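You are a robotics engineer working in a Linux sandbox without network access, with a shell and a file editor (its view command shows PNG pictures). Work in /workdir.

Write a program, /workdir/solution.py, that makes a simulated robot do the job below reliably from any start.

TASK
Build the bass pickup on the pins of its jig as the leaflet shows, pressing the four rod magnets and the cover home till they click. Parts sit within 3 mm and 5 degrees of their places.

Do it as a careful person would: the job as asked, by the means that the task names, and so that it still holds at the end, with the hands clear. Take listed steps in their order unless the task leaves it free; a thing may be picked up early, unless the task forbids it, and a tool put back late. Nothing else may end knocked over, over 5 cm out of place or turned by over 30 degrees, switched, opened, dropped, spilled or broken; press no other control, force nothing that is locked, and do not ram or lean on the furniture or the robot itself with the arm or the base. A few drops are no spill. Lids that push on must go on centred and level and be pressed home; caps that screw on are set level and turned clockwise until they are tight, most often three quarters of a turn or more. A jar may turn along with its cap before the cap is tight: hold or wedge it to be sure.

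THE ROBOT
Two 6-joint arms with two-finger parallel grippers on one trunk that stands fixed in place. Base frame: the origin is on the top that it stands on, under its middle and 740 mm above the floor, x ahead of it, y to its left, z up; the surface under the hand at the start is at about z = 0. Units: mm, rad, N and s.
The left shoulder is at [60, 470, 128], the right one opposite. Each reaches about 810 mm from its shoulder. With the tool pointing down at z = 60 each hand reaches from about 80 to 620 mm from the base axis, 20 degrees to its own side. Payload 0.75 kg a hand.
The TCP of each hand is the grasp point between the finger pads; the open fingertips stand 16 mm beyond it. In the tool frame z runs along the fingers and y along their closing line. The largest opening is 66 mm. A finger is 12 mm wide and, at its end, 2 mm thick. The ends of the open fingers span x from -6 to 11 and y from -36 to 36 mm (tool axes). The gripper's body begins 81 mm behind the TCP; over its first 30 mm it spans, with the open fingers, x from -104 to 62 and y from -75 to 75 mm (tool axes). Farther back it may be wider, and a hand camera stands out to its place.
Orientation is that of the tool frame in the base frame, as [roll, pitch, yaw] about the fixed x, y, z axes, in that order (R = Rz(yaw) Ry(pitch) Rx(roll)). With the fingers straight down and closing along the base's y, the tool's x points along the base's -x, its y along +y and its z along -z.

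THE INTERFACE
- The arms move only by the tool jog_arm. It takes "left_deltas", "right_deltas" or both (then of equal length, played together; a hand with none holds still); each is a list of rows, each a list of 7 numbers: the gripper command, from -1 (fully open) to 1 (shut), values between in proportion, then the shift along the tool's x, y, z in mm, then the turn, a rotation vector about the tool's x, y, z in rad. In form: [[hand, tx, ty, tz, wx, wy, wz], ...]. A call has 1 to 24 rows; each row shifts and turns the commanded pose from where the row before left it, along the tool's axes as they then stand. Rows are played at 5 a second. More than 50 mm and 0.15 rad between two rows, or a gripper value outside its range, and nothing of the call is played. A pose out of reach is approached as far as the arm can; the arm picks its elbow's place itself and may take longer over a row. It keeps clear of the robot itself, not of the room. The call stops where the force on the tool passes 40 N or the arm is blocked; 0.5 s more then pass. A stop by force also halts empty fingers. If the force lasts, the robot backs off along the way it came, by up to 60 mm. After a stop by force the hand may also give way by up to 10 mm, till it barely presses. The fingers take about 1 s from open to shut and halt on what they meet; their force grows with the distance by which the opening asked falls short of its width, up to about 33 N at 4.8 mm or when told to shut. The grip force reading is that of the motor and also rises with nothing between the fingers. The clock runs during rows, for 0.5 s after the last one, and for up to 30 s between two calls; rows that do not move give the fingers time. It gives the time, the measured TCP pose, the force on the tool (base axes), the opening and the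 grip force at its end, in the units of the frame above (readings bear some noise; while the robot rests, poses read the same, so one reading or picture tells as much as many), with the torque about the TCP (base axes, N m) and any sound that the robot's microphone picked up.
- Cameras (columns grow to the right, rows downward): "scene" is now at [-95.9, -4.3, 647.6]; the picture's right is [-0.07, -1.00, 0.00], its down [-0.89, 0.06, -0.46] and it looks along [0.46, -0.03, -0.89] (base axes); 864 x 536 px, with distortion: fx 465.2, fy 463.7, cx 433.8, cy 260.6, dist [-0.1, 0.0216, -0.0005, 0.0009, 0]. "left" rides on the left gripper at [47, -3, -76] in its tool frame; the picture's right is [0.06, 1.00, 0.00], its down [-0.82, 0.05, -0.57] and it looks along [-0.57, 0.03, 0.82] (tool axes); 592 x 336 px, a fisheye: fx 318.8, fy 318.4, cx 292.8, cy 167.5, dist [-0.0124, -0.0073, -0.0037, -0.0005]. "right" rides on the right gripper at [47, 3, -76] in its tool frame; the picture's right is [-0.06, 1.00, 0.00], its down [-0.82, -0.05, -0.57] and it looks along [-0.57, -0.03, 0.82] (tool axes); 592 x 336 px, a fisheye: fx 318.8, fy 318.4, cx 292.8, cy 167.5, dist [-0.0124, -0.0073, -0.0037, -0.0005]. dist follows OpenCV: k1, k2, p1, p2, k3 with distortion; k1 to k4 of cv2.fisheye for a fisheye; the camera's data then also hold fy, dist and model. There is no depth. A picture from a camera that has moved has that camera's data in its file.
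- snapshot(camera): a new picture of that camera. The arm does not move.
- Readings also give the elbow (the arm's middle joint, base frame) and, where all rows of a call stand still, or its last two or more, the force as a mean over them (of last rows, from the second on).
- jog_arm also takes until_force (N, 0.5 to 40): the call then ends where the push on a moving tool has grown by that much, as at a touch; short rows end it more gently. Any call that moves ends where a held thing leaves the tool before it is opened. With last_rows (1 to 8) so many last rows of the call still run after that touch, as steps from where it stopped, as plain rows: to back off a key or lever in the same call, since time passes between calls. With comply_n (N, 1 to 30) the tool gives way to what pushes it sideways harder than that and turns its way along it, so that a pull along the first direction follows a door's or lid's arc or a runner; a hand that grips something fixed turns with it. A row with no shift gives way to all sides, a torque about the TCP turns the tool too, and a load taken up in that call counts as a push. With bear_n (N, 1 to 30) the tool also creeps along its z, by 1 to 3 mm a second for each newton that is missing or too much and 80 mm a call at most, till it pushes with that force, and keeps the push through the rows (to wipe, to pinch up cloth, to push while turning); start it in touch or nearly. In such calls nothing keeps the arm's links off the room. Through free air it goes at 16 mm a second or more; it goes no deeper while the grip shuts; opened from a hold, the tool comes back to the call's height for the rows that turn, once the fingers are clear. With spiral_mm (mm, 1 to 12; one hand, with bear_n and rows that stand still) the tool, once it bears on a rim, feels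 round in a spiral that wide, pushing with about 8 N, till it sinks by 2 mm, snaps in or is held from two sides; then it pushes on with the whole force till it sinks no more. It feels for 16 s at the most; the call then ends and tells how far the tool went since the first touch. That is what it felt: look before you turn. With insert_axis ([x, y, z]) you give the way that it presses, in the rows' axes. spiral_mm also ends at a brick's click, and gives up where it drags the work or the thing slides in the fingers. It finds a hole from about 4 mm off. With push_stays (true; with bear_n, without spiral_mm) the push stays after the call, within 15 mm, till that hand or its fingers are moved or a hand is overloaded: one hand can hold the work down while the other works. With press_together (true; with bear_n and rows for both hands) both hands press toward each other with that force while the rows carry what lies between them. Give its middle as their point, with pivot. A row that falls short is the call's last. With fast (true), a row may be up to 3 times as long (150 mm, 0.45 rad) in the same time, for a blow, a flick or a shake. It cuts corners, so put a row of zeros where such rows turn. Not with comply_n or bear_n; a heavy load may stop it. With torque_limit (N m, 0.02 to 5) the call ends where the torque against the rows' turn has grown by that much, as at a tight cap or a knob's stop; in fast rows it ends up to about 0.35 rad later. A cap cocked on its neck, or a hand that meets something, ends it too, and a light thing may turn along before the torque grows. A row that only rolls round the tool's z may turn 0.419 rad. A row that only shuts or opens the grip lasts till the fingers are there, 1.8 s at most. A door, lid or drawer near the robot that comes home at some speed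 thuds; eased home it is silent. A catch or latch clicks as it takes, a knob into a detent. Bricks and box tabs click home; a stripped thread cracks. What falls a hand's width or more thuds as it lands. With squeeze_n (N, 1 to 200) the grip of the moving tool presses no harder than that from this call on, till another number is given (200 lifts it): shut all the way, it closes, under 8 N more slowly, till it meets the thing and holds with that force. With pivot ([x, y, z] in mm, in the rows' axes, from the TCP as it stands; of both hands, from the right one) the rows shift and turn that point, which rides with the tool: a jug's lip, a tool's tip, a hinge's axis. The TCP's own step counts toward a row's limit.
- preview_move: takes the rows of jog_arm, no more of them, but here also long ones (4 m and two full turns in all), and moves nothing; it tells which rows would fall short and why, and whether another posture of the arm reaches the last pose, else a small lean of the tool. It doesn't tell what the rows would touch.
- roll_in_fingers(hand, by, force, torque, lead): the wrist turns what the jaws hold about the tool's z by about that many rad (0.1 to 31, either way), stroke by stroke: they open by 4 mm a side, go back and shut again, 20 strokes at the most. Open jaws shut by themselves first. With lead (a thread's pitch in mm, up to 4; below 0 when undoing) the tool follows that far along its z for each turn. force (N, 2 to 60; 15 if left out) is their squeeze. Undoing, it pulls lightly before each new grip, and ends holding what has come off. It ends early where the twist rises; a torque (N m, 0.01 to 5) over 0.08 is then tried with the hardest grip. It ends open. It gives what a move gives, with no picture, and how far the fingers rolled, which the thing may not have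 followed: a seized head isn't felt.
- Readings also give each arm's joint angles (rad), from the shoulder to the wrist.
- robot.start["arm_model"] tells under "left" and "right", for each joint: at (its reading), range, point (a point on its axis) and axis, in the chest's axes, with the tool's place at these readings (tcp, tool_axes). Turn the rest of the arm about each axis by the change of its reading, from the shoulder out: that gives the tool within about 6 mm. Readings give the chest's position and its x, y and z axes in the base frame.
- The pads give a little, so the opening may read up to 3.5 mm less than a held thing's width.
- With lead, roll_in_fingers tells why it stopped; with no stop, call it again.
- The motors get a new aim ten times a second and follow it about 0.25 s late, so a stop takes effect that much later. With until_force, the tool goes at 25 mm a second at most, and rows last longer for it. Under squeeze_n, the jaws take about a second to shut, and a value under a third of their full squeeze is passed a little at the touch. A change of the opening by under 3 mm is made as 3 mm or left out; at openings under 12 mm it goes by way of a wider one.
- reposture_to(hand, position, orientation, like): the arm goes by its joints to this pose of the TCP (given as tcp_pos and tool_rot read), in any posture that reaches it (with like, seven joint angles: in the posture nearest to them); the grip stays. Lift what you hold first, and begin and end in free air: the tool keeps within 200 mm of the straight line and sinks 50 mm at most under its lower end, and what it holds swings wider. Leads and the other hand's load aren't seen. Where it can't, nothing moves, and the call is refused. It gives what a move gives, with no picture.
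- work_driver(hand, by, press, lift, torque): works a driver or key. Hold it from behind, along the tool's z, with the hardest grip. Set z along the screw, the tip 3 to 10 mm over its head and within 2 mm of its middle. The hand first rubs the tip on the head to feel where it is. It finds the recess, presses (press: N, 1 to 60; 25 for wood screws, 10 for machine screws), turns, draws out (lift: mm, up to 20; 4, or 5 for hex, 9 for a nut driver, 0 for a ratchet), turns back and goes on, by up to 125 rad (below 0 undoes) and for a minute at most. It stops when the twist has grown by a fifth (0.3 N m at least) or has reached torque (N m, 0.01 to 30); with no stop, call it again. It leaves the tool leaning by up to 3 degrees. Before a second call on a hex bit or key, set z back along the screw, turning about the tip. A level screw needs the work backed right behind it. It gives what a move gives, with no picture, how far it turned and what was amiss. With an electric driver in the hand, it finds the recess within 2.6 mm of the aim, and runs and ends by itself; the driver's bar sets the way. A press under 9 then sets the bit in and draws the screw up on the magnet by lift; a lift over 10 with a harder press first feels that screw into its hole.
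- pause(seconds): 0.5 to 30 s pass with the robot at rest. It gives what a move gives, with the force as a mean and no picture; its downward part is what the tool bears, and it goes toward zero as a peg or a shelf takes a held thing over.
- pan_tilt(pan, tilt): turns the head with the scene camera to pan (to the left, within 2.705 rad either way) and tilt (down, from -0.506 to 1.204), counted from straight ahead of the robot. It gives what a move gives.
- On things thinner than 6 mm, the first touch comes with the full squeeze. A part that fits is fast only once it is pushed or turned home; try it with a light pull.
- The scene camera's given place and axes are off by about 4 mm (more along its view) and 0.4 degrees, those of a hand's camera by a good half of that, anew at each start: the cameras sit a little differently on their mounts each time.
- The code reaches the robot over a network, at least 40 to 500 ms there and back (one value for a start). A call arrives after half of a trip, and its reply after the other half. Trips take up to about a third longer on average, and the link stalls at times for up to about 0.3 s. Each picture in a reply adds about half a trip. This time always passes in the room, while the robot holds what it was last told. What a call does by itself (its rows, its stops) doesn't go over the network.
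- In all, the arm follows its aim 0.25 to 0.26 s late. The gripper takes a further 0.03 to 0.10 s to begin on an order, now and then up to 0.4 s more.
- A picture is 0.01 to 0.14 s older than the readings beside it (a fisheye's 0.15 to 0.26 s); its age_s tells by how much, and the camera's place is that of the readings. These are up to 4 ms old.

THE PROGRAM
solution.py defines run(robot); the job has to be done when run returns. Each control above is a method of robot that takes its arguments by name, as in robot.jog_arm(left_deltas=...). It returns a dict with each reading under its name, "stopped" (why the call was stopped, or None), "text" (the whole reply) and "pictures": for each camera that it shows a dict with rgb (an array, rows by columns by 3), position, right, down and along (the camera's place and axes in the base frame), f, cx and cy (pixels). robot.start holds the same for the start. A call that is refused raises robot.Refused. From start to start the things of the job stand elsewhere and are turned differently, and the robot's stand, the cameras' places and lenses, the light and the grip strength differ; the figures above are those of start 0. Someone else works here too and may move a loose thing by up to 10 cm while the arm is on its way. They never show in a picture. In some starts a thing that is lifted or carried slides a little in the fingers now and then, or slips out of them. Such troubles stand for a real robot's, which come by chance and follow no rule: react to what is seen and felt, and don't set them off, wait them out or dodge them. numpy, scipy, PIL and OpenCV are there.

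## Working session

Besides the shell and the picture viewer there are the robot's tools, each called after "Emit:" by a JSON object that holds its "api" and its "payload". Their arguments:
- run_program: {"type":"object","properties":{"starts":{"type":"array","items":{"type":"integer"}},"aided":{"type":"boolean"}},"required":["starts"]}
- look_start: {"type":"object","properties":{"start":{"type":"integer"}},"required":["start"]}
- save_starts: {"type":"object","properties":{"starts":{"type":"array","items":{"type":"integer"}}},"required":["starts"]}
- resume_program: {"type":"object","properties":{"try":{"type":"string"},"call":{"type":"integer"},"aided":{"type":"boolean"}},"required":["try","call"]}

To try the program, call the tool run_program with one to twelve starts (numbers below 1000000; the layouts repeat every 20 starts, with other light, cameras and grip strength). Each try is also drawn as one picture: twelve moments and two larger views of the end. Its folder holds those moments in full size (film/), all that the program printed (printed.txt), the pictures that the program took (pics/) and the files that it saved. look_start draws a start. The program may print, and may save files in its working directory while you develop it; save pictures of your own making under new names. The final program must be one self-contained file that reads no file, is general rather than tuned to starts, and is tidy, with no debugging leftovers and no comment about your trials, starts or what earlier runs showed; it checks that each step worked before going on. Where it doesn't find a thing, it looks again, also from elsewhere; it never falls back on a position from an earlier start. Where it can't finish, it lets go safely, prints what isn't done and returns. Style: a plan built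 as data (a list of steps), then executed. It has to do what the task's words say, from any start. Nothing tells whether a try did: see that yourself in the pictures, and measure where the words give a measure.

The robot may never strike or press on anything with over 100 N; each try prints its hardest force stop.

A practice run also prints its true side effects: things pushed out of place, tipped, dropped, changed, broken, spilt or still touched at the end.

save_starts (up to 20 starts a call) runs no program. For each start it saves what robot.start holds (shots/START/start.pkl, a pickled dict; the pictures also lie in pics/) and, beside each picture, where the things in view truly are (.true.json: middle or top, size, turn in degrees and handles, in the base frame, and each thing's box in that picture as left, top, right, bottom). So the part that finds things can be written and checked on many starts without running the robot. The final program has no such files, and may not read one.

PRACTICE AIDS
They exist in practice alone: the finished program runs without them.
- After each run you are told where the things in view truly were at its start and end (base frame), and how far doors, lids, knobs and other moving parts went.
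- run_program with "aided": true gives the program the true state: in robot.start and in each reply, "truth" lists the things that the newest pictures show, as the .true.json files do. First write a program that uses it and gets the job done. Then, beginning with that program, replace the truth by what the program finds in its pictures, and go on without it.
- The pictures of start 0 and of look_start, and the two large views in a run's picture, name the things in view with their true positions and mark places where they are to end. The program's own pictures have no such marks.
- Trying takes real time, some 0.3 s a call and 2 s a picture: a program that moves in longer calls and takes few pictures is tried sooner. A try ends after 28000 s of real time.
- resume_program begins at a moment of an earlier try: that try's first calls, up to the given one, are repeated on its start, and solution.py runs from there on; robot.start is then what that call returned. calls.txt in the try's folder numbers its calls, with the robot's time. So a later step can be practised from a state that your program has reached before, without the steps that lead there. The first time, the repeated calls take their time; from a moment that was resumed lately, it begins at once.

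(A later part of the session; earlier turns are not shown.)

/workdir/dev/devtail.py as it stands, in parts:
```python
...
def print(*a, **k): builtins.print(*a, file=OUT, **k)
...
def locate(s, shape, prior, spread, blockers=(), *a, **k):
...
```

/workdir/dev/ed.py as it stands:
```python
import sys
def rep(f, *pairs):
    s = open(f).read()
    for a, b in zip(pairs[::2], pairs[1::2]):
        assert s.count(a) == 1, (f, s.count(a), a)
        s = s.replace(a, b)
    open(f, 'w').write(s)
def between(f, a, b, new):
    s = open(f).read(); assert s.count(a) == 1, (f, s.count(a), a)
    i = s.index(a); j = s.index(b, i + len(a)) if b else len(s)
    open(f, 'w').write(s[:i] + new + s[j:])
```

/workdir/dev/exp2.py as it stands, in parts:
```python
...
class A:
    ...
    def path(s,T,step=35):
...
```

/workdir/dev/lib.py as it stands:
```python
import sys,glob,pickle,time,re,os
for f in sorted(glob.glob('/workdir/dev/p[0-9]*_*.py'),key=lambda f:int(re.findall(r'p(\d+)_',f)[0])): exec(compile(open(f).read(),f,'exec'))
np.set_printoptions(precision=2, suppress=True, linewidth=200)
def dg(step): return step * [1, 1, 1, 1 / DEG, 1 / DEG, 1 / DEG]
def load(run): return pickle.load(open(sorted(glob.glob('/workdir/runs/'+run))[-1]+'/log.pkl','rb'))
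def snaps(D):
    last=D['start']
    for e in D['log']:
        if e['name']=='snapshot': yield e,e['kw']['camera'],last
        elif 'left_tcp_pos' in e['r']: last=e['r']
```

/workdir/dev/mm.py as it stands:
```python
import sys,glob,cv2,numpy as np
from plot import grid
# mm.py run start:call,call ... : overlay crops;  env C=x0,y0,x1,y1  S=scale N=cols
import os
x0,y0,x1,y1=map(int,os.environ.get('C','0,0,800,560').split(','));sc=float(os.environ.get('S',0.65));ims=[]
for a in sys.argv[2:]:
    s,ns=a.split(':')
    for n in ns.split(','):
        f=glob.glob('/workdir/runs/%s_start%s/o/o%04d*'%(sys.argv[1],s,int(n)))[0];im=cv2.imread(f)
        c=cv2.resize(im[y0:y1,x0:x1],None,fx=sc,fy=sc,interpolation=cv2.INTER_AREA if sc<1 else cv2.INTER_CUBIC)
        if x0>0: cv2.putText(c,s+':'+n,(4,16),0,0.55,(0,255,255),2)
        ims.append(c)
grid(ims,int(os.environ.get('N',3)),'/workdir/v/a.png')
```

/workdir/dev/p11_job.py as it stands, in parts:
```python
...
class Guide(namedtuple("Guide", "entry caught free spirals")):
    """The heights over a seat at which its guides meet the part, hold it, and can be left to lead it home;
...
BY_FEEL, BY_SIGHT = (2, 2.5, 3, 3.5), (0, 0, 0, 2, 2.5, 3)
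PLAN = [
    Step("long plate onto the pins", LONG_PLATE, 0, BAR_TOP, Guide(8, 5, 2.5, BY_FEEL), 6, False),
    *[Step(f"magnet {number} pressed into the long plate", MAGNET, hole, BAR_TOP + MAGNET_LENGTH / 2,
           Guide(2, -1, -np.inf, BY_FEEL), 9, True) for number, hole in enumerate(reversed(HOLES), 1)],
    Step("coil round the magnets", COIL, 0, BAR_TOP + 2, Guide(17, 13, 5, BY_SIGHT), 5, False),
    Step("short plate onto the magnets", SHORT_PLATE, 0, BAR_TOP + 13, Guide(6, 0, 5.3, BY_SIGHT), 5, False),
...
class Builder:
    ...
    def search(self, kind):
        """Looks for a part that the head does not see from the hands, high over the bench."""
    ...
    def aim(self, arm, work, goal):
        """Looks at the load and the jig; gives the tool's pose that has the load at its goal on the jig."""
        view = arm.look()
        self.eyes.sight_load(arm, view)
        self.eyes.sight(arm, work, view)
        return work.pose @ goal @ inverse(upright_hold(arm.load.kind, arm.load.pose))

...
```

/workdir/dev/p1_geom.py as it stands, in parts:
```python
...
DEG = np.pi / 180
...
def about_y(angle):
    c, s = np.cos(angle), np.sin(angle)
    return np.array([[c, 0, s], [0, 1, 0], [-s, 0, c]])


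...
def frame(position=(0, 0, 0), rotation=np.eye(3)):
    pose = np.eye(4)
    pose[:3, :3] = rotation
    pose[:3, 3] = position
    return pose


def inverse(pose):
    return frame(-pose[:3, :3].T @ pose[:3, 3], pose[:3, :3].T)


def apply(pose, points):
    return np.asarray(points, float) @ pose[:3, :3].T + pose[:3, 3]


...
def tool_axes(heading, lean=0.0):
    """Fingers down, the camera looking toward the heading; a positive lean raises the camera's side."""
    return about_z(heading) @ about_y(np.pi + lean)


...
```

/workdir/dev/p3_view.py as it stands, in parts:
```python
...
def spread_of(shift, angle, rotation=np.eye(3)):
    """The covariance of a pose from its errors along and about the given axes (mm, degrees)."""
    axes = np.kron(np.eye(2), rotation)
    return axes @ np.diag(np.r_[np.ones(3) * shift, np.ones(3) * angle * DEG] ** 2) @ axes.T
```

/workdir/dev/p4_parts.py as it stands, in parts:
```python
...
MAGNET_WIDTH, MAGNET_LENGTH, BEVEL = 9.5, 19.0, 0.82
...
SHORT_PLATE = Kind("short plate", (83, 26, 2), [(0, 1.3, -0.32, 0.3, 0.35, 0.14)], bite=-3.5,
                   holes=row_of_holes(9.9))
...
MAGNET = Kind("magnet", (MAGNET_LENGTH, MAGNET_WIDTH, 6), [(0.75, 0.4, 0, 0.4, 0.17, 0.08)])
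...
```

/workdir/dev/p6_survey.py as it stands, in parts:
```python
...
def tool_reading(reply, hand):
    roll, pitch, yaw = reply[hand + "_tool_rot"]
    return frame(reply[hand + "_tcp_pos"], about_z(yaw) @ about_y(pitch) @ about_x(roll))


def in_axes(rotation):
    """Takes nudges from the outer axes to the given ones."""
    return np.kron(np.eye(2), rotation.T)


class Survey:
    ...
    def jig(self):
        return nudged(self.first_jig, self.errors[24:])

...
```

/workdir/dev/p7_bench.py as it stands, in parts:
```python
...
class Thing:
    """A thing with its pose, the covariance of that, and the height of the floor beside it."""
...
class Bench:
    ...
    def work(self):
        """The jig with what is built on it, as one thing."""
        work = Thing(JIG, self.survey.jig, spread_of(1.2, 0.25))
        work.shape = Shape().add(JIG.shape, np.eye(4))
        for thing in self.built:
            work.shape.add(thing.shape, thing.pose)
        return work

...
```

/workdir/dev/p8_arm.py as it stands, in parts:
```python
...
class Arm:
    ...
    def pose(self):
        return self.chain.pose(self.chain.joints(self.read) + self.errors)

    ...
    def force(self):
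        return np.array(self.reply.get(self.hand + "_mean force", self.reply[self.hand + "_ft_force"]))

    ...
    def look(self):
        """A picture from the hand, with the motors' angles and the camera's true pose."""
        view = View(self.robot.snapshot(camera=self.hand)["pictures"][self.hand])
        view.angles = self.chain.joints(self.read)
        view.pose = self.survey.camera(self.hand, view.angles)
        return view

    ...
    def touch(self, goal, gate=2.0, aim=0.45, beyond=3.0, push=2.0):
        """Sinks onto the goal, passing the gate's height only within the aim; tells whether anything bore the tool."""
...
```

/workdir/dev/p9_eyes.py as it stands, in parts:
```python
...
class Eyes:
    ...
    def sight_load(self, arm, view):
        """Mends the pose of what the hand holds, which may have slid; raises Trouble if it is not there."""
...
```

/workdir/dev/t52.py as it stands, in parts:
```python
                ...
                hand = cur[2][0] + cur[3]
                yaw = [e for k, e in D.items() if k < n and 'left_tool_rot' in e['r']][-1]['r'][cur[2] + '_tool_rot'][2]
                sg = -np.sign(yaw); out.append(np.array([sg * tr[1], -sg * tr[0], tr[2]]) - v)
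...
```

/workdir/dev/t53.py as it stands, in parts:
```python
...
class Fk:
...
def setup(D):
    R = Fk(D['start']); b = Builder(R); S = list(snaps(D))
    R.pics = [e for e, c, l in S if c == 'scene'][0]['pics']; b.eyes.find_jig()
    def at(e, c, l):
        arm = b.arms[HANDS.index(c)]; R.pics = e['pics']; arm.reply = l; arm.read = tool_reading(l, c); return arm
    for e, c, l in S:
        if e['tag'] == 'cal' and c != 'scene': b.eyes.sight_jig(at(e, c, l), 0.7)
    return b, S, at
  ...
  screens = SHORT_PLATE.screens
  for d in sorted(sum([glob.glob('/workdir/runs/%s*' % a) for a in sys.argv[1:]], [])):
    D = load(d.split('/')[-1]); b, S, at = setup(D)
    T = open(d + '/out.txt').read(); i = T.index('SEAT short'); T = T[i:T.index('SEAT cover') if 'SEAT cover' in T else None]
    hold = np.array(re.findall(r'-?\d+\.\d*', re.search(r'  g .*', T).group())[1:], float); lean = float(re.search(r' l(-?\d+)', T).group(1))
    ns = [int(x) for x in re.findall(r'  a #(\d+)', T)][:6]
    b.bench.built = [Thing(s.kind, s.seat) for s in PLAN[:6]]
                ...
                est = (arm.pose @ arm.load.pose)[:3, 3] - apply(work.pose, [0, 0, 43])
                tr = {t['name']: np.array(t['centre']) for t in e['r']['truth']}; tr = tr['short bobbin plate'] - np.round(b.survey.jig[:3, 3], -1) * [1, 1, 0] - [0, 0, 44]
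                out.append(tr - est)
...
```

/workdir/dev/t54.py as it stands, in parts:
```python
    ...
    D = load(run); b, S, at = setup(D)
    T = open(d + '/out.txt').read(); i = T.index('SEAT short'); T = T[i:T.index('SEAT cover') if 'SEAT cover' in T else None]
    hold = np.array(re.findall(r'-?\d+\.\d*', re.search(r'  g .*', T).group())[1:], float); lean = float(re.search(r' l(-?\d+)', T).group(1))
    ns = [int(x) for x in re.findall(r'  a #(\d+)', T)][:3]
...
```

View /workdir/v/a.png

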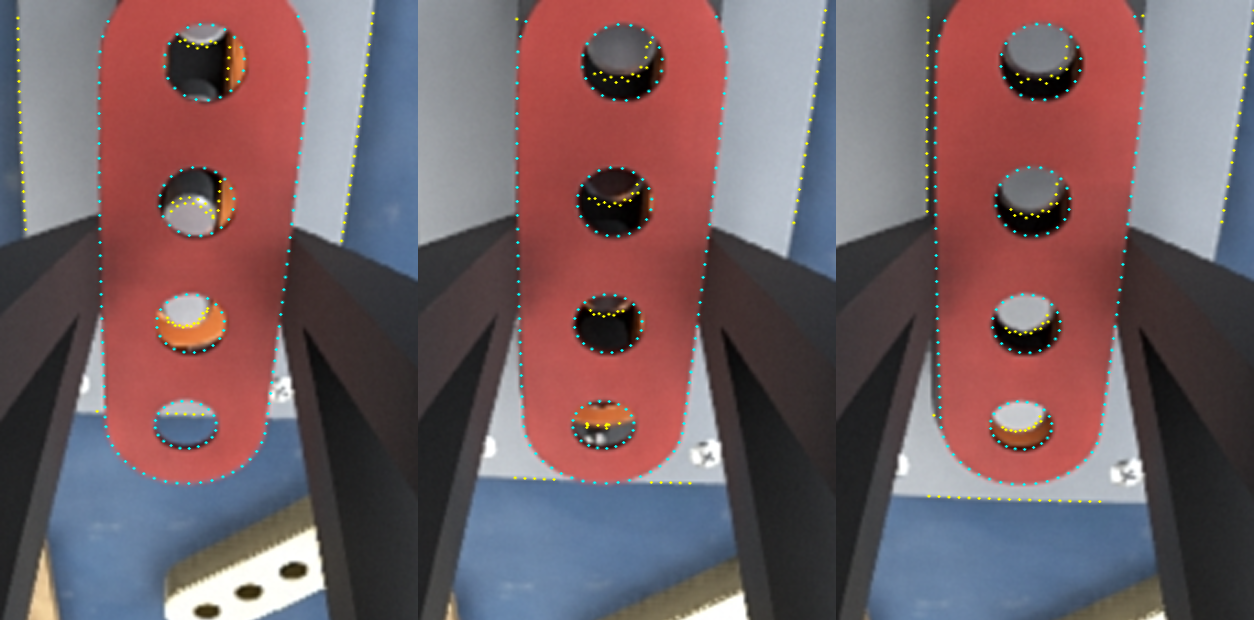

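```bash
cd /workdir/dev; cat > t55.py <<'E'
from lib import *
np.set_printoptions(precision=1)
for run in sys.argv[1:]:
    D = load(run); E = {e['n']: e for e in D['log']}; L = open('/workdir/runs/' + run + '/out.txt').read(); L = L[L.index('SEAT short'):L.index('SEAT cover')].split('\n')
    h = L[0].split()[3]; k = 0
    for i, l in enumerate(L):
        if l.startswith('  t True') and 'F[' in l and L[i + 1].startswith('  a #') and k < 3:
            k += 1; n = int(L[i + 1].split()[1][1:]) - 1; v = np.array(re.findall(r'-?\d+\.\d*', l)[:3], float)
            P = [tool_reading(E[m]['r'], h) for m in range(n - 5, n + 1)]; sg = -np.sign(E[n]['r'][h + '_tool_rot'][2])
            out = []
            for m, p in zip(range(n - 5, n + 1), P):
                d = (p - P[-1])[:3, 3]; w = v + [sg * d[1], -sg * d[0], d[2]]
                out.append('%4.1f %4.1f z%3.1f F%2.0f' % (*w, E[m]['r'][h + '_ft_force'][2]))
            print(run[-3:], ' | '.join(out))
E
python3 t55.py 037_start102 037_start121 037_start127 037_start124 037_start120 037_start133 037_start123 034_start124 034_start125 034_start127
```

```text
102 -0.1 -0.1 z7.0 F 0 | -0.0  0.0 z6.2 F 1 | -0.2 -0.3 z6.2 F 3 | -0.3 -0.4 z5.8 F 3 | -1.0 -1.0 z5.9 F 4 | -0.8 -1.0 z5.7 F10
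102  0.4  0.1 z8.6 F 0 |  0.2  0.3 z6.3 F 1 |  0.1  0.1 z6.3 F-1 |  0.0 -0.0 z6.3 F 2 | -0.5 -0.6 z5.8 F 1 | -0.5 -0.7 z5.5 F 7
102  0.3 -0.2 z8.1 F-1 |  0.2 -0.1 z7.5 F 1 |  0.1 -0.1 z7.2 F 1 |  0.0 -0.2 z7.0 F 2 | -0.3 -0.3 z6.1 F 2 | -0.4 -0.4 z6.0 F 8
121 -0.0 -0.4 z7.9 F-1 |  0.2 -0.1 z6.8 F 0 | -0.5 -0.2 z6.6 F 2 | -0.2 -0.0 z6.1 F 2 |  0.1 -0.0 z5.9 F 1 |  0.2 -0.2 z5.5 F 7
121 -0.5 -0.5 z5.6 F 3 |  0.3 -0.1 z5.6 F-1 |  0.2  0.0 z5.7 F 0 | -0.0  0.0 z5.7 F 1 | -0.4 -0.1 z5.8 F 2 | -1.2 -0.3 z5.5 F12
121  0.2  0.1 z5.9 F 2 |  0.2  0.1 z5.9 F 3 |  0.0  0.1 z6.0 F-0 | -0.8 -0.1 z5.9 F-1 | -1.2 -0.3 z5.6 F 5 | -1.2 -0.2 z5.5 F 8
127  0.0  0.0 z5.5 F 1 |  0.2  0.0 z5.5 F 2 |  0.2  0.0 z5.4 F 4 |  0.4  0.2 z5.5 F 0 |  0.4  0.3 z5.4 F 3 |  0.5  0.5 z5.4 F 6
127 -0.1  0.3 z8.2 F 1 |  0.0  0.3 z8.1 F 0 |  0.0  0.3 z7.4 F 2 |  0.3  0.3 z5.6 F 1 |  0.5  0.3 z5.6 F 1 |  0.5  0.5 z5.3 F 6
124  0.4  0.3 z6.3 F 2 |  0.2  0.3 z6.1 F 2 |  0.1  0.3 z5.9 F 1 |  0.5  0.5 z5.8 F 2 |  0.6  0.4 z5.7 F 2 |  0.8  0.4 z5.4 F10
124  0.1  0.5 z8.3 F 1 |  0.5  0.6 z7.2 F 0 |  0.6  0.3 z7.2 F 1 |  0.7  0.3 z6.7 F 3 | -0.1 -0.3 z4.4 F 3 | -0.1 -0.3 z4.2 F 5
120  0.2  0.9 z6.9 F-0 |  0.2  0.8 z6.7 F-0 |  0.2  0.7 z6.5 F 1 | -0.2  0.3 z5.6 F 2 | -0.7 -0.1 z5.6 F 0 | -0.7 -0.2 z5.2 F12
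120 -0.3 -0.5 z4.6 F 4 | -0.3 -0.5 z4.4 F 3 | -0.4 -0.6 z2.5 F 3 | -0.3 -0.6 z2.3 F 2 | -0.2 -0.5 z2.2 F 3 | -0.6 -0.4 z0.7 F 5
133  0.4  0.2 z5.5 F 1 |  0.0  0.0 z5.6 F 1 | -0.3  0.0 z5.5 F 0 | -0.6 -0.2 z5.1 F 1 | -2.4 -1.4 z6.7 F-1 | -1.4 -0.6 z5.0 F 5
123 -0.1 -0.2 z6.0 F 2 | -0.9 -0.3 z6.0 F 1 | -0.4  0.2 z5.1 F 4 | -0.4  0.2 z4.8 F 3 | -0.6  0.1 z4.7 F 2 | -0.9 -0.2 z2.5 F 5
124 -0.6 -0.4 z6.0 F 4 | -0.8 -0.5 z5.8 F 2 |  0.0  0.1 z7.3 F-2 |  0.1 -0.1 z4.9 F-0 |  0.8  0.4 z4.8 F 0 |  0.9  0.5 z4.6 F 7
125  0.1 -0.2 z8.7 F 1 |  0.2 -0.2 z6.8 F 0 |  0.2 -0.2 z6.7 F 2 |  0.1 -0.4 z6.0 F 0 |  0.4 -0.2 z5.8 F 1 |  0.1  0.4 z4.6 F 4
127 -0.1  0.1 z4.8 F 5 | -0.1  0.2 z4.8 F 5 | -0.1  0.0 z4.9 F 0 |  0.4  0.2 z5.2 F-0 |  0.6  0.6 z5.1 F 3 |  0.5  0.7 z4.8 F11
```

```bash
cd /workdir/dev; grep -A40 "SEAT short" ../runs/037_start127/out.txt | grep "^  c\|PRESS" | head -3; cat > t56.py <<'E'
from t53 import *
screens = SHORT_PLATE.screens; E0 = MAGNET.shape.edges.copy(); outer = np.abs(np.abs(E0[:, 2]) - (9.5 - BEVEL)) < 0.01
for d in sorted(sum([glob.glob('/workdir/runs/%s*' % a) for a in sys.argv[1:]], [])):
    T = open(d + '/out.txt').read()
    if 'SEAT cover' not in T: continue
    D = load(d.split('/')[-1]); b, S, at = setup(D)
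    T = T[T.index('SEAT short'):T.index('SEAT cover')]
    hold = np.array(re.findall(r'-?\d+\.\d*', re.search(r'  g .*', T).group())[1:], float); lean = float(re.search(r' l(-?\d+)', T).group(1))
    ns = [int(x) for x in re.findall(r'  a #(\d+)', T)][:3]
    b.bench.built = [Thing(s.kind, s.seat) for s in PLAN[:6]]
    res = []
    for scr, wo, wi in ((SHORT_PLATE.shape.solids, 1, 1), (screens, 1, 1), (screens, 0.01, 1), (screens, 0.01, 4)):
        MAGNET.shape.edges[:, 12] = np.where(outer, wo, wi)
        SHORT_PLATE.screens = scr; work = b.bench.work(); out = []
        for e, c, l in S:
            if e['n'] in ns:
                arm = at(e, c, l)
                if not out: arm.load = Thing(SHORT_PLATE, frame(hold, tool_axes(0, lean * DEG).T), spread_of(1.5, [.5, 2, .5])); b.eyes.sight_load(arm, arm.look())
                b.aim(arm, work, PLAN[6].seat)
                est = (arm.pose @ arm.load.pose)[:3, 3] - apply(work.pose, [0, 0, 43])
                tr = {t['name']: np.array(t['centre']) for t in e['r']['truth']}; tr = tr['short bobbin plate'] - np.round(b.survey.jig[:3, 3], -1) * [1, 1, 0] - [0, 0, 44]
                out.append((tr - est)[1] * -np.sign(arm.pose[1, 0]))
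        res.append(np.mean(out[1:]))
    MAGNET.shape.edges[:, 12] = 1
    print(d[-12:], -np.sign(arm.pose[1, 0]), *['%.2f' % x for x in res], flush=True)
E
(python3 t56.py 037 032_start11[0-6] > /tmp/a1 &  python3 t56.py 034 > /tmp/a2; wait); cat /tmp/a1 /tmp/a2 | python3 -c "
import sys,numpy as np
R=np.array([l.split()[1:] for l in sys.stdin],float)
for s in (1,-1): r=R[R[:,0]==s,1:]; print(s,len(r),r.mean(0).round(2),r.std(0).round(2))
print(np.sqrt((R[:,1:]**2).mean(0)).round(2), np.abs(R[:,1:]).max(0))"
```

```text
  c [ 0.2  0.5  3.7  0.  -3.1 -0.5]
  PRESS short plate 5
  c [-0.3  0.9 -0.3 -0.2 -0.1 -0.3]
1 13 [0.03 0.18 0.39 0.52] [0.32 0.3  0.51 0.37]
-1 13 [0.48 0.44 0.78 0.93] [0.47 0.31 0.36 0.33]
[0.53 0.45 0.76 0.83] [1.48 0.99 1.43 1.56]
```

```bash
cd /workdir/dev; sed -i 's/for scr, wo, wi in .*/for scr, wo, wi in ((screens, 1, 0.01), (screens, 3, 0.01), (screens, 3, 3), (screens, 3, 1)):/' t56.py; (python3 t56.py 037 032_start11[0-6] > /tmp/a1 &  python3 t56.py 034 > /tmp/a2; wait); cat /tmp/a1 /tmp/a2 | python3 -c "
import sys,numpy as np
R=np.array([l.split()[1:] for l in sys.stdin],float)
for s in (1,-1): r=R[R[:,0]==s,1:]; print(s,len(r),r.mean(0).round(2),r.std(0).round(2))
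print(np.sqrt((R[:,1:]**2).mean(0)).round(2), np.abs(R[:,1:]).max(0))"
```

```text
1 13 [0.13 0.17 0.18 0.15] [0.26 0.31 0.33 0.29]
-1 13 [0.34 0.38 0.48 0.41] [0.34 0.32 0.24 0.29]
[0.4  0.43 0.47 0.43] [0.92 1.06 1.08 1.04]
```

```bash
cd /workdir/dev; PYTHONPATH=. python3 -c "
from ed import *
rep('p11_job.py','Guide(6, 0, 5.3, BY_SIGHT)','Guide(6, 0, 5.85, BY_SIGHT)')"; n=$(grep -n "does not go into" ../runs/037_start121/out.txt | cut -d: -f1); sed -n "$((n-52)),$((n))p" ../runs/037_start121/out.txt | grep -v "changed by\|^  t False 3\|^  t True [123] " | cut -c1-135 | head -36
```

```text
  s #149 magnet m0.62 [ 0.4 -0.1 -0.2 -0. ]
  c [ 0.2 -0.2  0.   0.   0.1 -0. ]
done: magnet 1 pressed into the long plate
#156 SEAT magnet right h75 l-35 r0.0 a-6 g14 e0 cost 1.3 at [398. -92.   5.]
  s #158 magnet m0.70 [-2.6 -0.7 -0.4 -1.3]
  s #160 magnet m0.61 [-0.1  0.3  0.  -0.1]
  t True 9 [-1.  -0.9 -1.5 -0.1 -0.2 -0. ] F[-2.6 -3.5  5.6]
  s #170 magnet m0.66 [-0.1 -0.   0.5  0.1]
  g 8.0 [ 1.9  0.  16. ]
  a #178 [ 0.4  1.4 34.   0.3  0.3 -0.3] m0.58 slid [-0.1 -0.1 -0.   0.3] jig m0.78 [-0.1  0.5  0.2]
  l #181 m0.62 slid [-1.4 -0.4  3.4 -4.9]
  a #181 [-0.5 -1.7  5.  -0.6 -5.1 -0.2] m0.62 slid [-1.4 -0.4  3.4 -4.9] jig m0.75 [-0.5  0.5  0.2]
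  t True 8 [-0.   1.5 -1.1  0.5 -4.3 -0.3] F[ 3.7 -0.2  8. ]
  a #190 [-0.   1.5 -1.2  0.5 -4.4 -0.3] m0.59 slid [ 0.   0.   0.  -0.1] jig m0.76 [-0.5  0.6  0.3]
    #191  {' first touch': [0.4, 0.9, -0.5]}
  l #193 m0.60 slid [-0.7  0.   1.6 -2.1]
  a #193 [-1.4  2.3 -2.8 -0.4 -6.  -0.2] m0.60 slid [-0.7  0.   1.6 -2.1] jig m0.73 [-0.5  0.5  0.4]
  a #199 [-1.5  2.6  0.8 -0.9 -7.3 -0.1] m0.63 slid [ 0.   0.1  0.  -0.1] jig m0.69 [-0.5  0.4  0.3]
  a #202 [ 0.9 -0.6  8.6 -0.2  0.1 -0.1] m0.62 slid [-0.1 -0.  -0.  -0.1] jig m0.71 [-0.7  0.5  0.4]
  t True 15 [-0.5  0.7 -2.4 -0.2  0.5 -0.3] F[-1.  -2.   7.3]
  a #218 [-0.5  0.8 -2.4 -0.2  0.5 -0.3] m0.62 slid [ 0.  -0.  -0.  -0.1] jig m0.74 [-0.8  0.4  0.4]
  p 9 F[-1.6 -0.3  0.7]
  a #221 [-0.6  1.3 -2.3  0.   0.9 -0.3] m0.62 slid [-0.  -0.  -0.  -0.1] jig m0.76 [-0.8  0.3  0.5]
  p 12 F[-1.8 -1.8  1.8]
  a #224 [-0.5  4.4 -0.9  0.1  1.5 -1.1] m0.65 slid [-0. -0. -0. -0.] jig m0.72 [-0.6  0.5  0.6]
  a #229 [-0.4  4.3  7.1 -0.8  1.1 -1.1] m0.62 slid [-0.  -0.  -0.  -0.1] jig m0.80 [-0.6  0.5  0.6]
  a #232 [-0.4 -0.6  7.9 -0.1 -0.2 -0. ] m0.63 slid [-0.  -0.  -0.  -0.1] jig m0.77 [-0.5  0.5  0.6]
  t True 15 [-0.2  1.3 -2.7  0.4  0.1  0.3] F[-0.  -1.1  7.9]
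  a #248 [-0.2  1.2 -2.6  0.4  0.1  0.2] m0.63 slid [ 0.   0.   0.  -0.1] jig m0.75 [-0.4  0.6  0.6]
  p 9 F[0.1 1.  0. ]
  a #251 [-0.2  1.4 -2.4  0.5  0.3  0. ] m0.62 slid [ 0.   0.1  0.  -0.1] jig m0.76 [-0.4  0.6  0.6]
  p 12 F[0.5 1.8 0.5]
  a #254 [-0.7  4.5 -2.   1.1  0.9 -0.5] m0.63 slid [-0. -0. -0. -0.] jig m0.78 [-0.4  0.5  0.6]
  a #261 [-0.6  3.7  6.3 -0.5 -0.5  0.1] m0.62 slid [-0.  -0.  -0.  -0.1] jig m0.78 [-0.5  0.4  0.6]
  a #264 [-0.3  0.2  9.1  0.  -0.1  0. ] m0.63 slid [-0.   0.  -0.  -0.1] jig m0.80 [-0.6  0.2  0.5]
  t True 17 [-0.1  0.6 -2.2 -0.  -0.  -0.3] F[-7.4 -5.9  5.9]
```

```bash
cd /workdir/dev; C=230,130,570,470 S=1.2 N=3 python3 mm.py 037 121:178,181,218; python3 - <<'E'
import pickle
d=pickle.load(open('/workdir/runs/037_start121/log.pkl','rb'))
for e in d['log']:
    if e['n'] in (178,181,190,218,221,248) and e['r'].get('truth'):
        print(e['n'],[(t['centre'],t['tilt'],t['foot_top_z']) for t in e['r']['truth'] if t['name']=='rod magnet' and t['centre'][2]>20])
E
```

```text
178 [([270.0, -41.0, 40.0], 0, [30.0, 49.0]), ([272.0, -60.0, 74.0], 180, [64.0, 83.0])]
181 [([270.0, -41.0, 40.0], 0, [30.0, 49.0]), ([270.0, -62.0, 48.0], 179, [38.0, 57.0])]
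190 [([270.0, -41.0, 40.0], 0, [30.0, 49.0]), ([273.0, -61.0, 42.0], 180, [32.0, 51.0])]
218 [([270.0, -41.0, 40.0], 0, [30.0, 49.0]), ([273.0, -63.0, 42.0], 174, [32.0, 52.0])]
221 [([270.0, -41.0, 40.0], 0, [30.0, 49.0]), ([273.0, -62.0, 42.0], 174, [32.0, 52.0])]
248 [([270.0, -41.0, 40.0], 0, [30.0, 49.0]), ([273.0, -62.0, 42.0], 175, [32.0, 52.0])]
```

View /workdir/v/a.png

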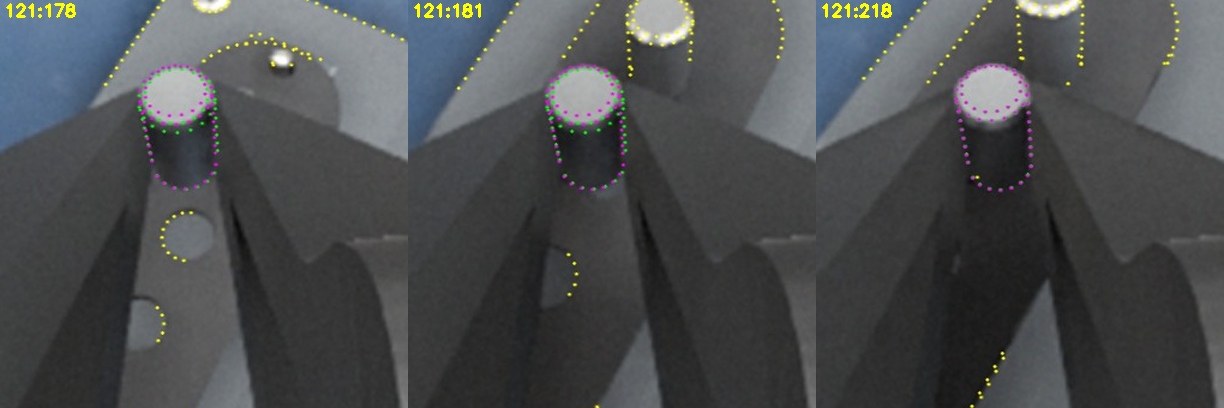

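```bash
cd /workdir/dev; cat > t57.py <<'E'
import sys, glob, re, pickle, numpy as np
np.set_printoptions(precision=1, suppress=True, linewidth=200)
allz = []; touch = []
for d in sorted(sum([glob.glob('/workdir/runs/%s*' % a) for a in sys.argv[1:]], [])):
    try: L = open(d + '/out.txt').read().split('\n'); D = {e['n']: e for e in pickle.load(open(d + '/log.pkl', 'rb'))['log']}
    except: continue
    cur = None; seqs = []
    for i, l in enumerate(L):
        m = re.match(r'#\d+ (SEAT|STAGE) (.*?) (left|right) h\d+ l(-?\d+)', l)
        if m: cur = m.groups(); seqs.append([]); slid = []
        if l.startswith('  l #') and cur[1] == 'magnet': seqs[-1].append('L%s' % np.array(re.findall(r'-?\d+\.\d*', l)[1:], float)[[0, 2, 3]])
        if l.startswith('  a #') and cur[1] == 'magnet':
            n = int(l.split()[1][1:]); v = np.array(re.findall(r'-?\d+\.\d*', l)[:6], float)
            T = [t for t in D[n]['r'].get('truth', []) if t['name'] == 'rod magnet' and t['centre'][2] > 20]
            if not T: continue
            t = max(T, key=lambda t: t['centre'][2]); z = (t['centre'][2] + sum(t['foot_top_z'])) / 3 - 39.5
            if z > 0.9: seqs[-1].append(round(float(z - v[2]), 1))
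            if L[i - 1].startswith('  t True') and 'F[' in L[i - 1] and sum(isinstance(x, float) for x in seqs[-1]) == 3: touch.append((z, v[2]))
    for s in seqs:
        f = [x for x in s if isinstance(x, float)]
        if len(f) > 1: allz.append(f[1])
        if len(f) < len(s) or f and np.abs(f).max() > 1.7: print(d[-12:], *s[:8])
print(len(allz), np.percentile(allz, [0, 5, 25, 50, 75, 95, 100])); t = np.array(touch); print('touch true', np.percentile(t[:, 0], [0, 5, 25, 50, 75, 95, 100]), 'est', np.percentile(t[:, 1], [0, 5, 25, 50, 75, 95, 100]))
E
python3 t57.py 032 034 037
```

```text
032_start108 L[-2.2 -0.3 -8.5] -0.1 0.2 0.3 0.3 0.2 0.5 0.4
032_start109 L[ 0.8 -2.4 -0.8] -0.3 -0.8 -0.3 -0.5 -0.3 -0.6 -0.4
032_start110 -2.0 -2.1
032_start114 -1.9 -1.5 -1.2
032_start114 -3.5 -2.3 -2.0 2.5 2.2 L[1.4 1.9 5.4] 2.6 2.8
032_start114 -2.8 -2.8
032_start114 -1.9 -1.9 -2.3
032_start115 -1.6 -2.1 -1.6
032_start117 -1.4 -1.9
032_start119 L[-0.7  1.4  0. ] 0.3 0.0
032_start121 L[1.3 2.  5.6] -0.2 -1.0
034_start122 -2.4 -2.4 -1.8
034_start124 L[-3.6  1.5 -0.5] -0.7 -0.8
034_start125 0.3 L[-2.2  2.9 -4.7] 2.6 2.8
034_start126 L[-1.3  2.5  0.3] 0.2 -0.1
034_start127 -1.7 -1.9
034_start129 -1.7 -2.0 -1.4
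034_start133 -2.5 -2.5 -2.0
034_start133 0.3 L[-0.8  1.8 -4.6] 2.4 2.6
034_start133 1.4 1.8
034_start137 L[-1.3  2.8 -4.1] 2.5 2.5
034_start139 -1.8 -1.8
037_start102 -2.0 -1.6 -1.5
037_start121 0.2 L[-1.4  3.4 -4.9] 3.2 3.4 L[-0.7  1.6 -2.1] 5.3 5.0 4.9
037_start122 -2.4 -1.5
037_start123 2.7 2.4
037_start124 -1.9 -1.7 -1.9
037_start127 -2.0 -1.2
037_start127 -2.1 -1.7
037_start127 -1.3 -2.9
125 [-2.9 -2.1 -1.  -0.4  0.1  1.5  3.2]
touch true [1.2 1.2 1.2 1.8 2.2 2.6 4.8] est [-1.2 -0.1  1.3  2.3  3.2  4.2  4.5]
```

```bash
cd /workdir/dev; cat > t58.py <<'E'
from t53 import *
def sl(b, arm, view, mode, state):
    load, mount = arm.load, b.survey.mount(arm.hand); axes = in_axes(mount[:3, :3])
    down = -arm.pose[2, :3]
    if mode[0] == 0: wide = spread_of([5, 1, 5], [0.5, 10, 0.5])
    else:
        wide = spread_of(mode[1], [0.5, mode[2], 0.5])
        for g in (down, state.get('down', down)): wide[:3, :3] += mode[0] ** 2 / 2 * np.outer(g, g)
    state['down'] = down
    still, slid = (view.locate(load.shape, inverse(mount) @ load.pose, axes @ sp @ axes.T, [], 3, 2) for sp in (load.spread, wide))
    fit = slid if slid.match > still.match + mode[3] else still
    if fit.match > 0.38: load.pose, load.spread = mount @ fit.pose, spread_of(0.4, [0.4, mode[4], 0.4])
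MODES = [(0, 0, 0, .07, 1.0), (5, 0.8, 4, .07, 1.0), (5, 0.6, 2, .07, 0.5), (4, 0.6, 2, .11, 0.5)]
out = []
for d in sorted(sum([glob.glob('/workdir/runs/%s*' % a) for a in sys.argv[2:]], [])):
    if not os.path.exists(d + '/log.pkl'): continue
    D = load(d.split('/')[-1]); b, S, at = setup(D); T = open(d + '/out.txt').read()
    for blk in re.split(r'\n(?=#\d+ S)', T):
        m = re.match(r'#(\d+) SEAT magnet \w+ h\d+ l(-?\d+)', blk); g = re.search(r'  g .*', blk); ns = [int(x) for x in re.findall(r'  a #(\d+)', blk)][:2]
        if not m or not g or len(ns) < 2: continue
        hold = np.array(re.findall(r'-?\d+\.\d*', g.group())[1:], float); lean = float(m.group(2))
        seq = [x for x in S if int(m.group(1)) < x[0]['n'] <= ns[1] and x[0]['tag'] == 'seat']
        row = []
        for mode in MODES:
            state = {}
            for k, (e, c, l) in enumerate(seq):
                arm = at(e, c, l)
                if k == 0: arm.load = Thing(MAGNET, frame(hold, tool_axes(0, lean * DEG).T @ about_y(np.pi / 2)), spread_of(1.5, [.5, 2, .5]))
                sl(b, arm, arm.look(), mode, state)
            t = max([t for t in e['r']['truth'] if t['name'] == 'rod magnet'], key=lambda t: t['centre'][2]); z = (t['centre'][2] + sum(t['foot_top_z'])) / 3
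            p = arm.pose @ arm.load.pose
            row += [z - p[2, 3], np.arccos(abs(p[2, 2])) / DEG - min(t['tilt'], 180 - t['tilt'])]
        out.append((d[-12:], m.group(1), row))
pickle.dump(out, open(sys.argv[1], 'wb'))
E
time (python3 t58.py /tmp/r1.pkl 037 032_start11[0-6] &  python3 t58.py /tmp/r2.pkl 034; wait); python3 - <<'E'
import pickle,numpy as np
np.set_printoptions(precision=1, suppress=True, linewidth=200)
o=pickle.load(open('/tmp/r1.pkl','rb'))+pickle.load(open('/tmp/r2.pkl','rb')); R=np.array([x[2] for x in o])
print(len(R),'mean',R.mean(0),'std',R.std(0).round(2).tolist(),'n>2.3',(np.abs(R)>2.3).sum(0))
for x in o:
    r=np.array(x[2])
    if np.ptp(r[::2])>1: print(x[0],x[1],r[::2],r[1::2])
E
```

```text
110 mean [-0.7 -0.2 -0.9 -0.3 -0.9 -0.2 -0.9 -0.2] std [1.18, 1.03, 1.01, 0.65, 1.02, 0.7, 1.01, 0.7] n>2.3 [10  5  9  2  9  2  9  2]
032_start111 294 [ 2.3 -0.5 -0.2 -1.3] [ 2.6 -0.4 -0.7 -0.4]
032_start112 276 [-2.2 -0.7 -0.7 -0.7] [-0.8  0.3  0.6  0.6]
032_start114 403 [-0.3 -2.2 -2.2 -2.2] [-0.6 -0.6 -0.5 -0.5]
032_start116 189 [-1.  -2.2 -2.2 -2.2] [-1.8  2.5  2.6  2.6]
037_start121 156 [ 3.5 -0.1 -0.1 -0.1] [ 4.3 -0.1  0.1  0.1]
037_start123 279 [0.  2.1 2.1 2.1] [ 0.5 -2.4 -2.4 -2.4]
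034_start124 143 [-0.6 -2.8 -2.8 -2.8] [-0.5 -0.8 -0.7 -0.7]
034_start125 147 [2.7 0.8 0.9 0.9] [ 4.3 -0.1 -0.1 -0.1]
034_start126 204 [-0.3 -2.6 -2.6 -2.6] [-0.8 -0.7 -0.7 -0.7]
034_start127 281 [ 2.4 -0.6 -0.6 -0.6] [ 3.9 -0.1  0.2  0.2]
034_start133 107 [ 0.6 -0.2 -0.3 -1.9] [-0.4 -0.7 -0.7 -0.7]
034_start133 159 [-0.7 -2.8 -2.8 -2.8] [-0.6 -0.9 -1.  -1. ]
034_start137 154 [-2.5 -1.4 -1.4 -1.4] [-0.2 -0.6 -0.3 -0.3]
034_start137 204 [ 2.1 -0.6 -0.6 -0.6] [-3.7 -0.1 -0.3 -0.3]
real	2m14.879s
user	3m53.762s
sys	0m1.750s
```

```bash
cd /workdir/dev; for b in 032 034 037; do python3 ins.py $b magnet 210; done | grep " p " | sed 's/ -\?[0-9.]* -\?[0-9.]* -\?[0-9.]* *\]/]/g; s/t [TF] [123] \[[^]]*\] | //g' | cut -c1-190; for b in 032 034 037; do python3 ins.py $b magnet 210; done | wc -l;  for b in 032 034 037; do python3 ins.py $b long 210; done | sed 's/ -\?[0-9.]* -\?[0-9.]* -\?[0-9.]* *\]/]/g' | grep "| p\|#" | cut -c1-120
```

```text
109 rl-35 | t T 27 [-0.8 1.1 1.4] | p 9  | p 12 | p 15 | t T 12 [-0.4 0.5 0.9] | p 9  | p 12 | p 15 | t T 15 [-0.6 0.5 1.1] | p 9  | p 12 | p 15 | t T 11 [-0.6 0.4 0.9] | p 9  | p 12 | p 15 
109 rl-35 | t T 6 [-0.2 0.4 3.5] | #462  [0.0, 2.8, -0.6] | t T 21 [-0.3 0.9 3.6] | #496  [-0.1, 4.3, -0.5] | t T 6 [-0.7 0.9 3.6] | #515  [-0.1, -1.9, -0.8] | p 9  | t T 13 [-0.5 0.3 4.] | 
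111 rl-35 | t T 12 [-0.6 0.6 0.2] | #187 snap | p 9 
113 rl-40 | t T 12 [-0.5 0. 0.] | p 9  | p 12 | p 15 | t T 14 [-0.8 0.6 1.] | p 9  | p 12 | p 15 | t T 11 [-0.7 0.2 1.] | p 9  | p 12 | p 15 | t T 13 [-0.9 -0.4 0.9] | p 9  | p 12 | p 15 | t
114 rl-35 | t T 4 [0.1 0.1 4.3] | #196 it sank  [1.9, -4.0, -5.6] | t T 15 [-2.8 0.2 -0.2] | p 9  | p 12 | p 15 | t F 17 [-0.9 -0.6 -4.3] | #264 snap | p 9 
116 rl-40 | t T 10 [0.1 0.5 1.3] | #315 snap | p 9 
121 rl-35 | t T 8 [-0. 1.5 -1.1] | #191  [0.4, 0.9, -0.5] | t T 15 [-0.5 0.7 -2.4] | p 9  | p 12 | t T 15 [-0.2 1.3 -2.7] | p 9  | p 12 | t T 17 [-0.1 0.6 -2.2] | p 9  | p 12 | te: the magne
125
112 ll0 | t T 9 [0.5 0.8 8.1] | #78 it sank  [-0.4, 0.3, -6.9]
114 ll0 | t T 14 [-0.2 0.3 7.5] | #87  [-1.0, 1.0, -0.8]
116 ll0 | t T 12 [-0.2 -0.5 6.6] | #82 it sank  [-0.2, 0.0, -5.9]
117 ll0 | t T 3 [1.1 0.6 9.3] | #70 it sank  [0.7, -2.1, -8.3]
120 ll20 | t T 13 [-0.5 -0.5 7.9] | #82 it sank  [-0.2, 0.5, -6.9]
122 ll0 | t T 20 [2.1 1.5 9.2] | #93 it sank  [-1.3, 3.0, -8.4]
124 ll0 | t T 6 [0.3 0.3 8.1] | #76  [0.1, 0.8, -1.2]
125 ll0 | t T 10 [0.6 0.3 8.2] | #80 it sank  [-0.8, 1.2, -7.4]
126 ll10 | t T 16 [-0. -0.1 2.] | p 6 
127 ll0 | t T 7 [0.5 0.6 8.5] | #74 it sank  [-0.5, 0.6, -7.4]
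133 ll20 | t T 16 [-0.4 -0.1 7.2] | #90  [-0.3, 0.2, -1.2]
102 ll0 | t T 22 [-0.5 0.6 2.5] | p 6 
120 ll20 | t T 10 [-0.9 -0.8 8.2] | #81 it sank  [-0.7, 0.9, -7.3]
121 ll10 | t T 9 [-0.1 0. 6.5] | #81  [0.3, 0.6, -1.3]
122 ll0 | t T 8 [-0.1 1. 8.4] | #80 it sank  [-0.8, 1.1, -7.9]
123 ll10 | t T 13 [-0.6 -0.3 6.9] | #82  [-0.3, 1.2, -1.5]
```

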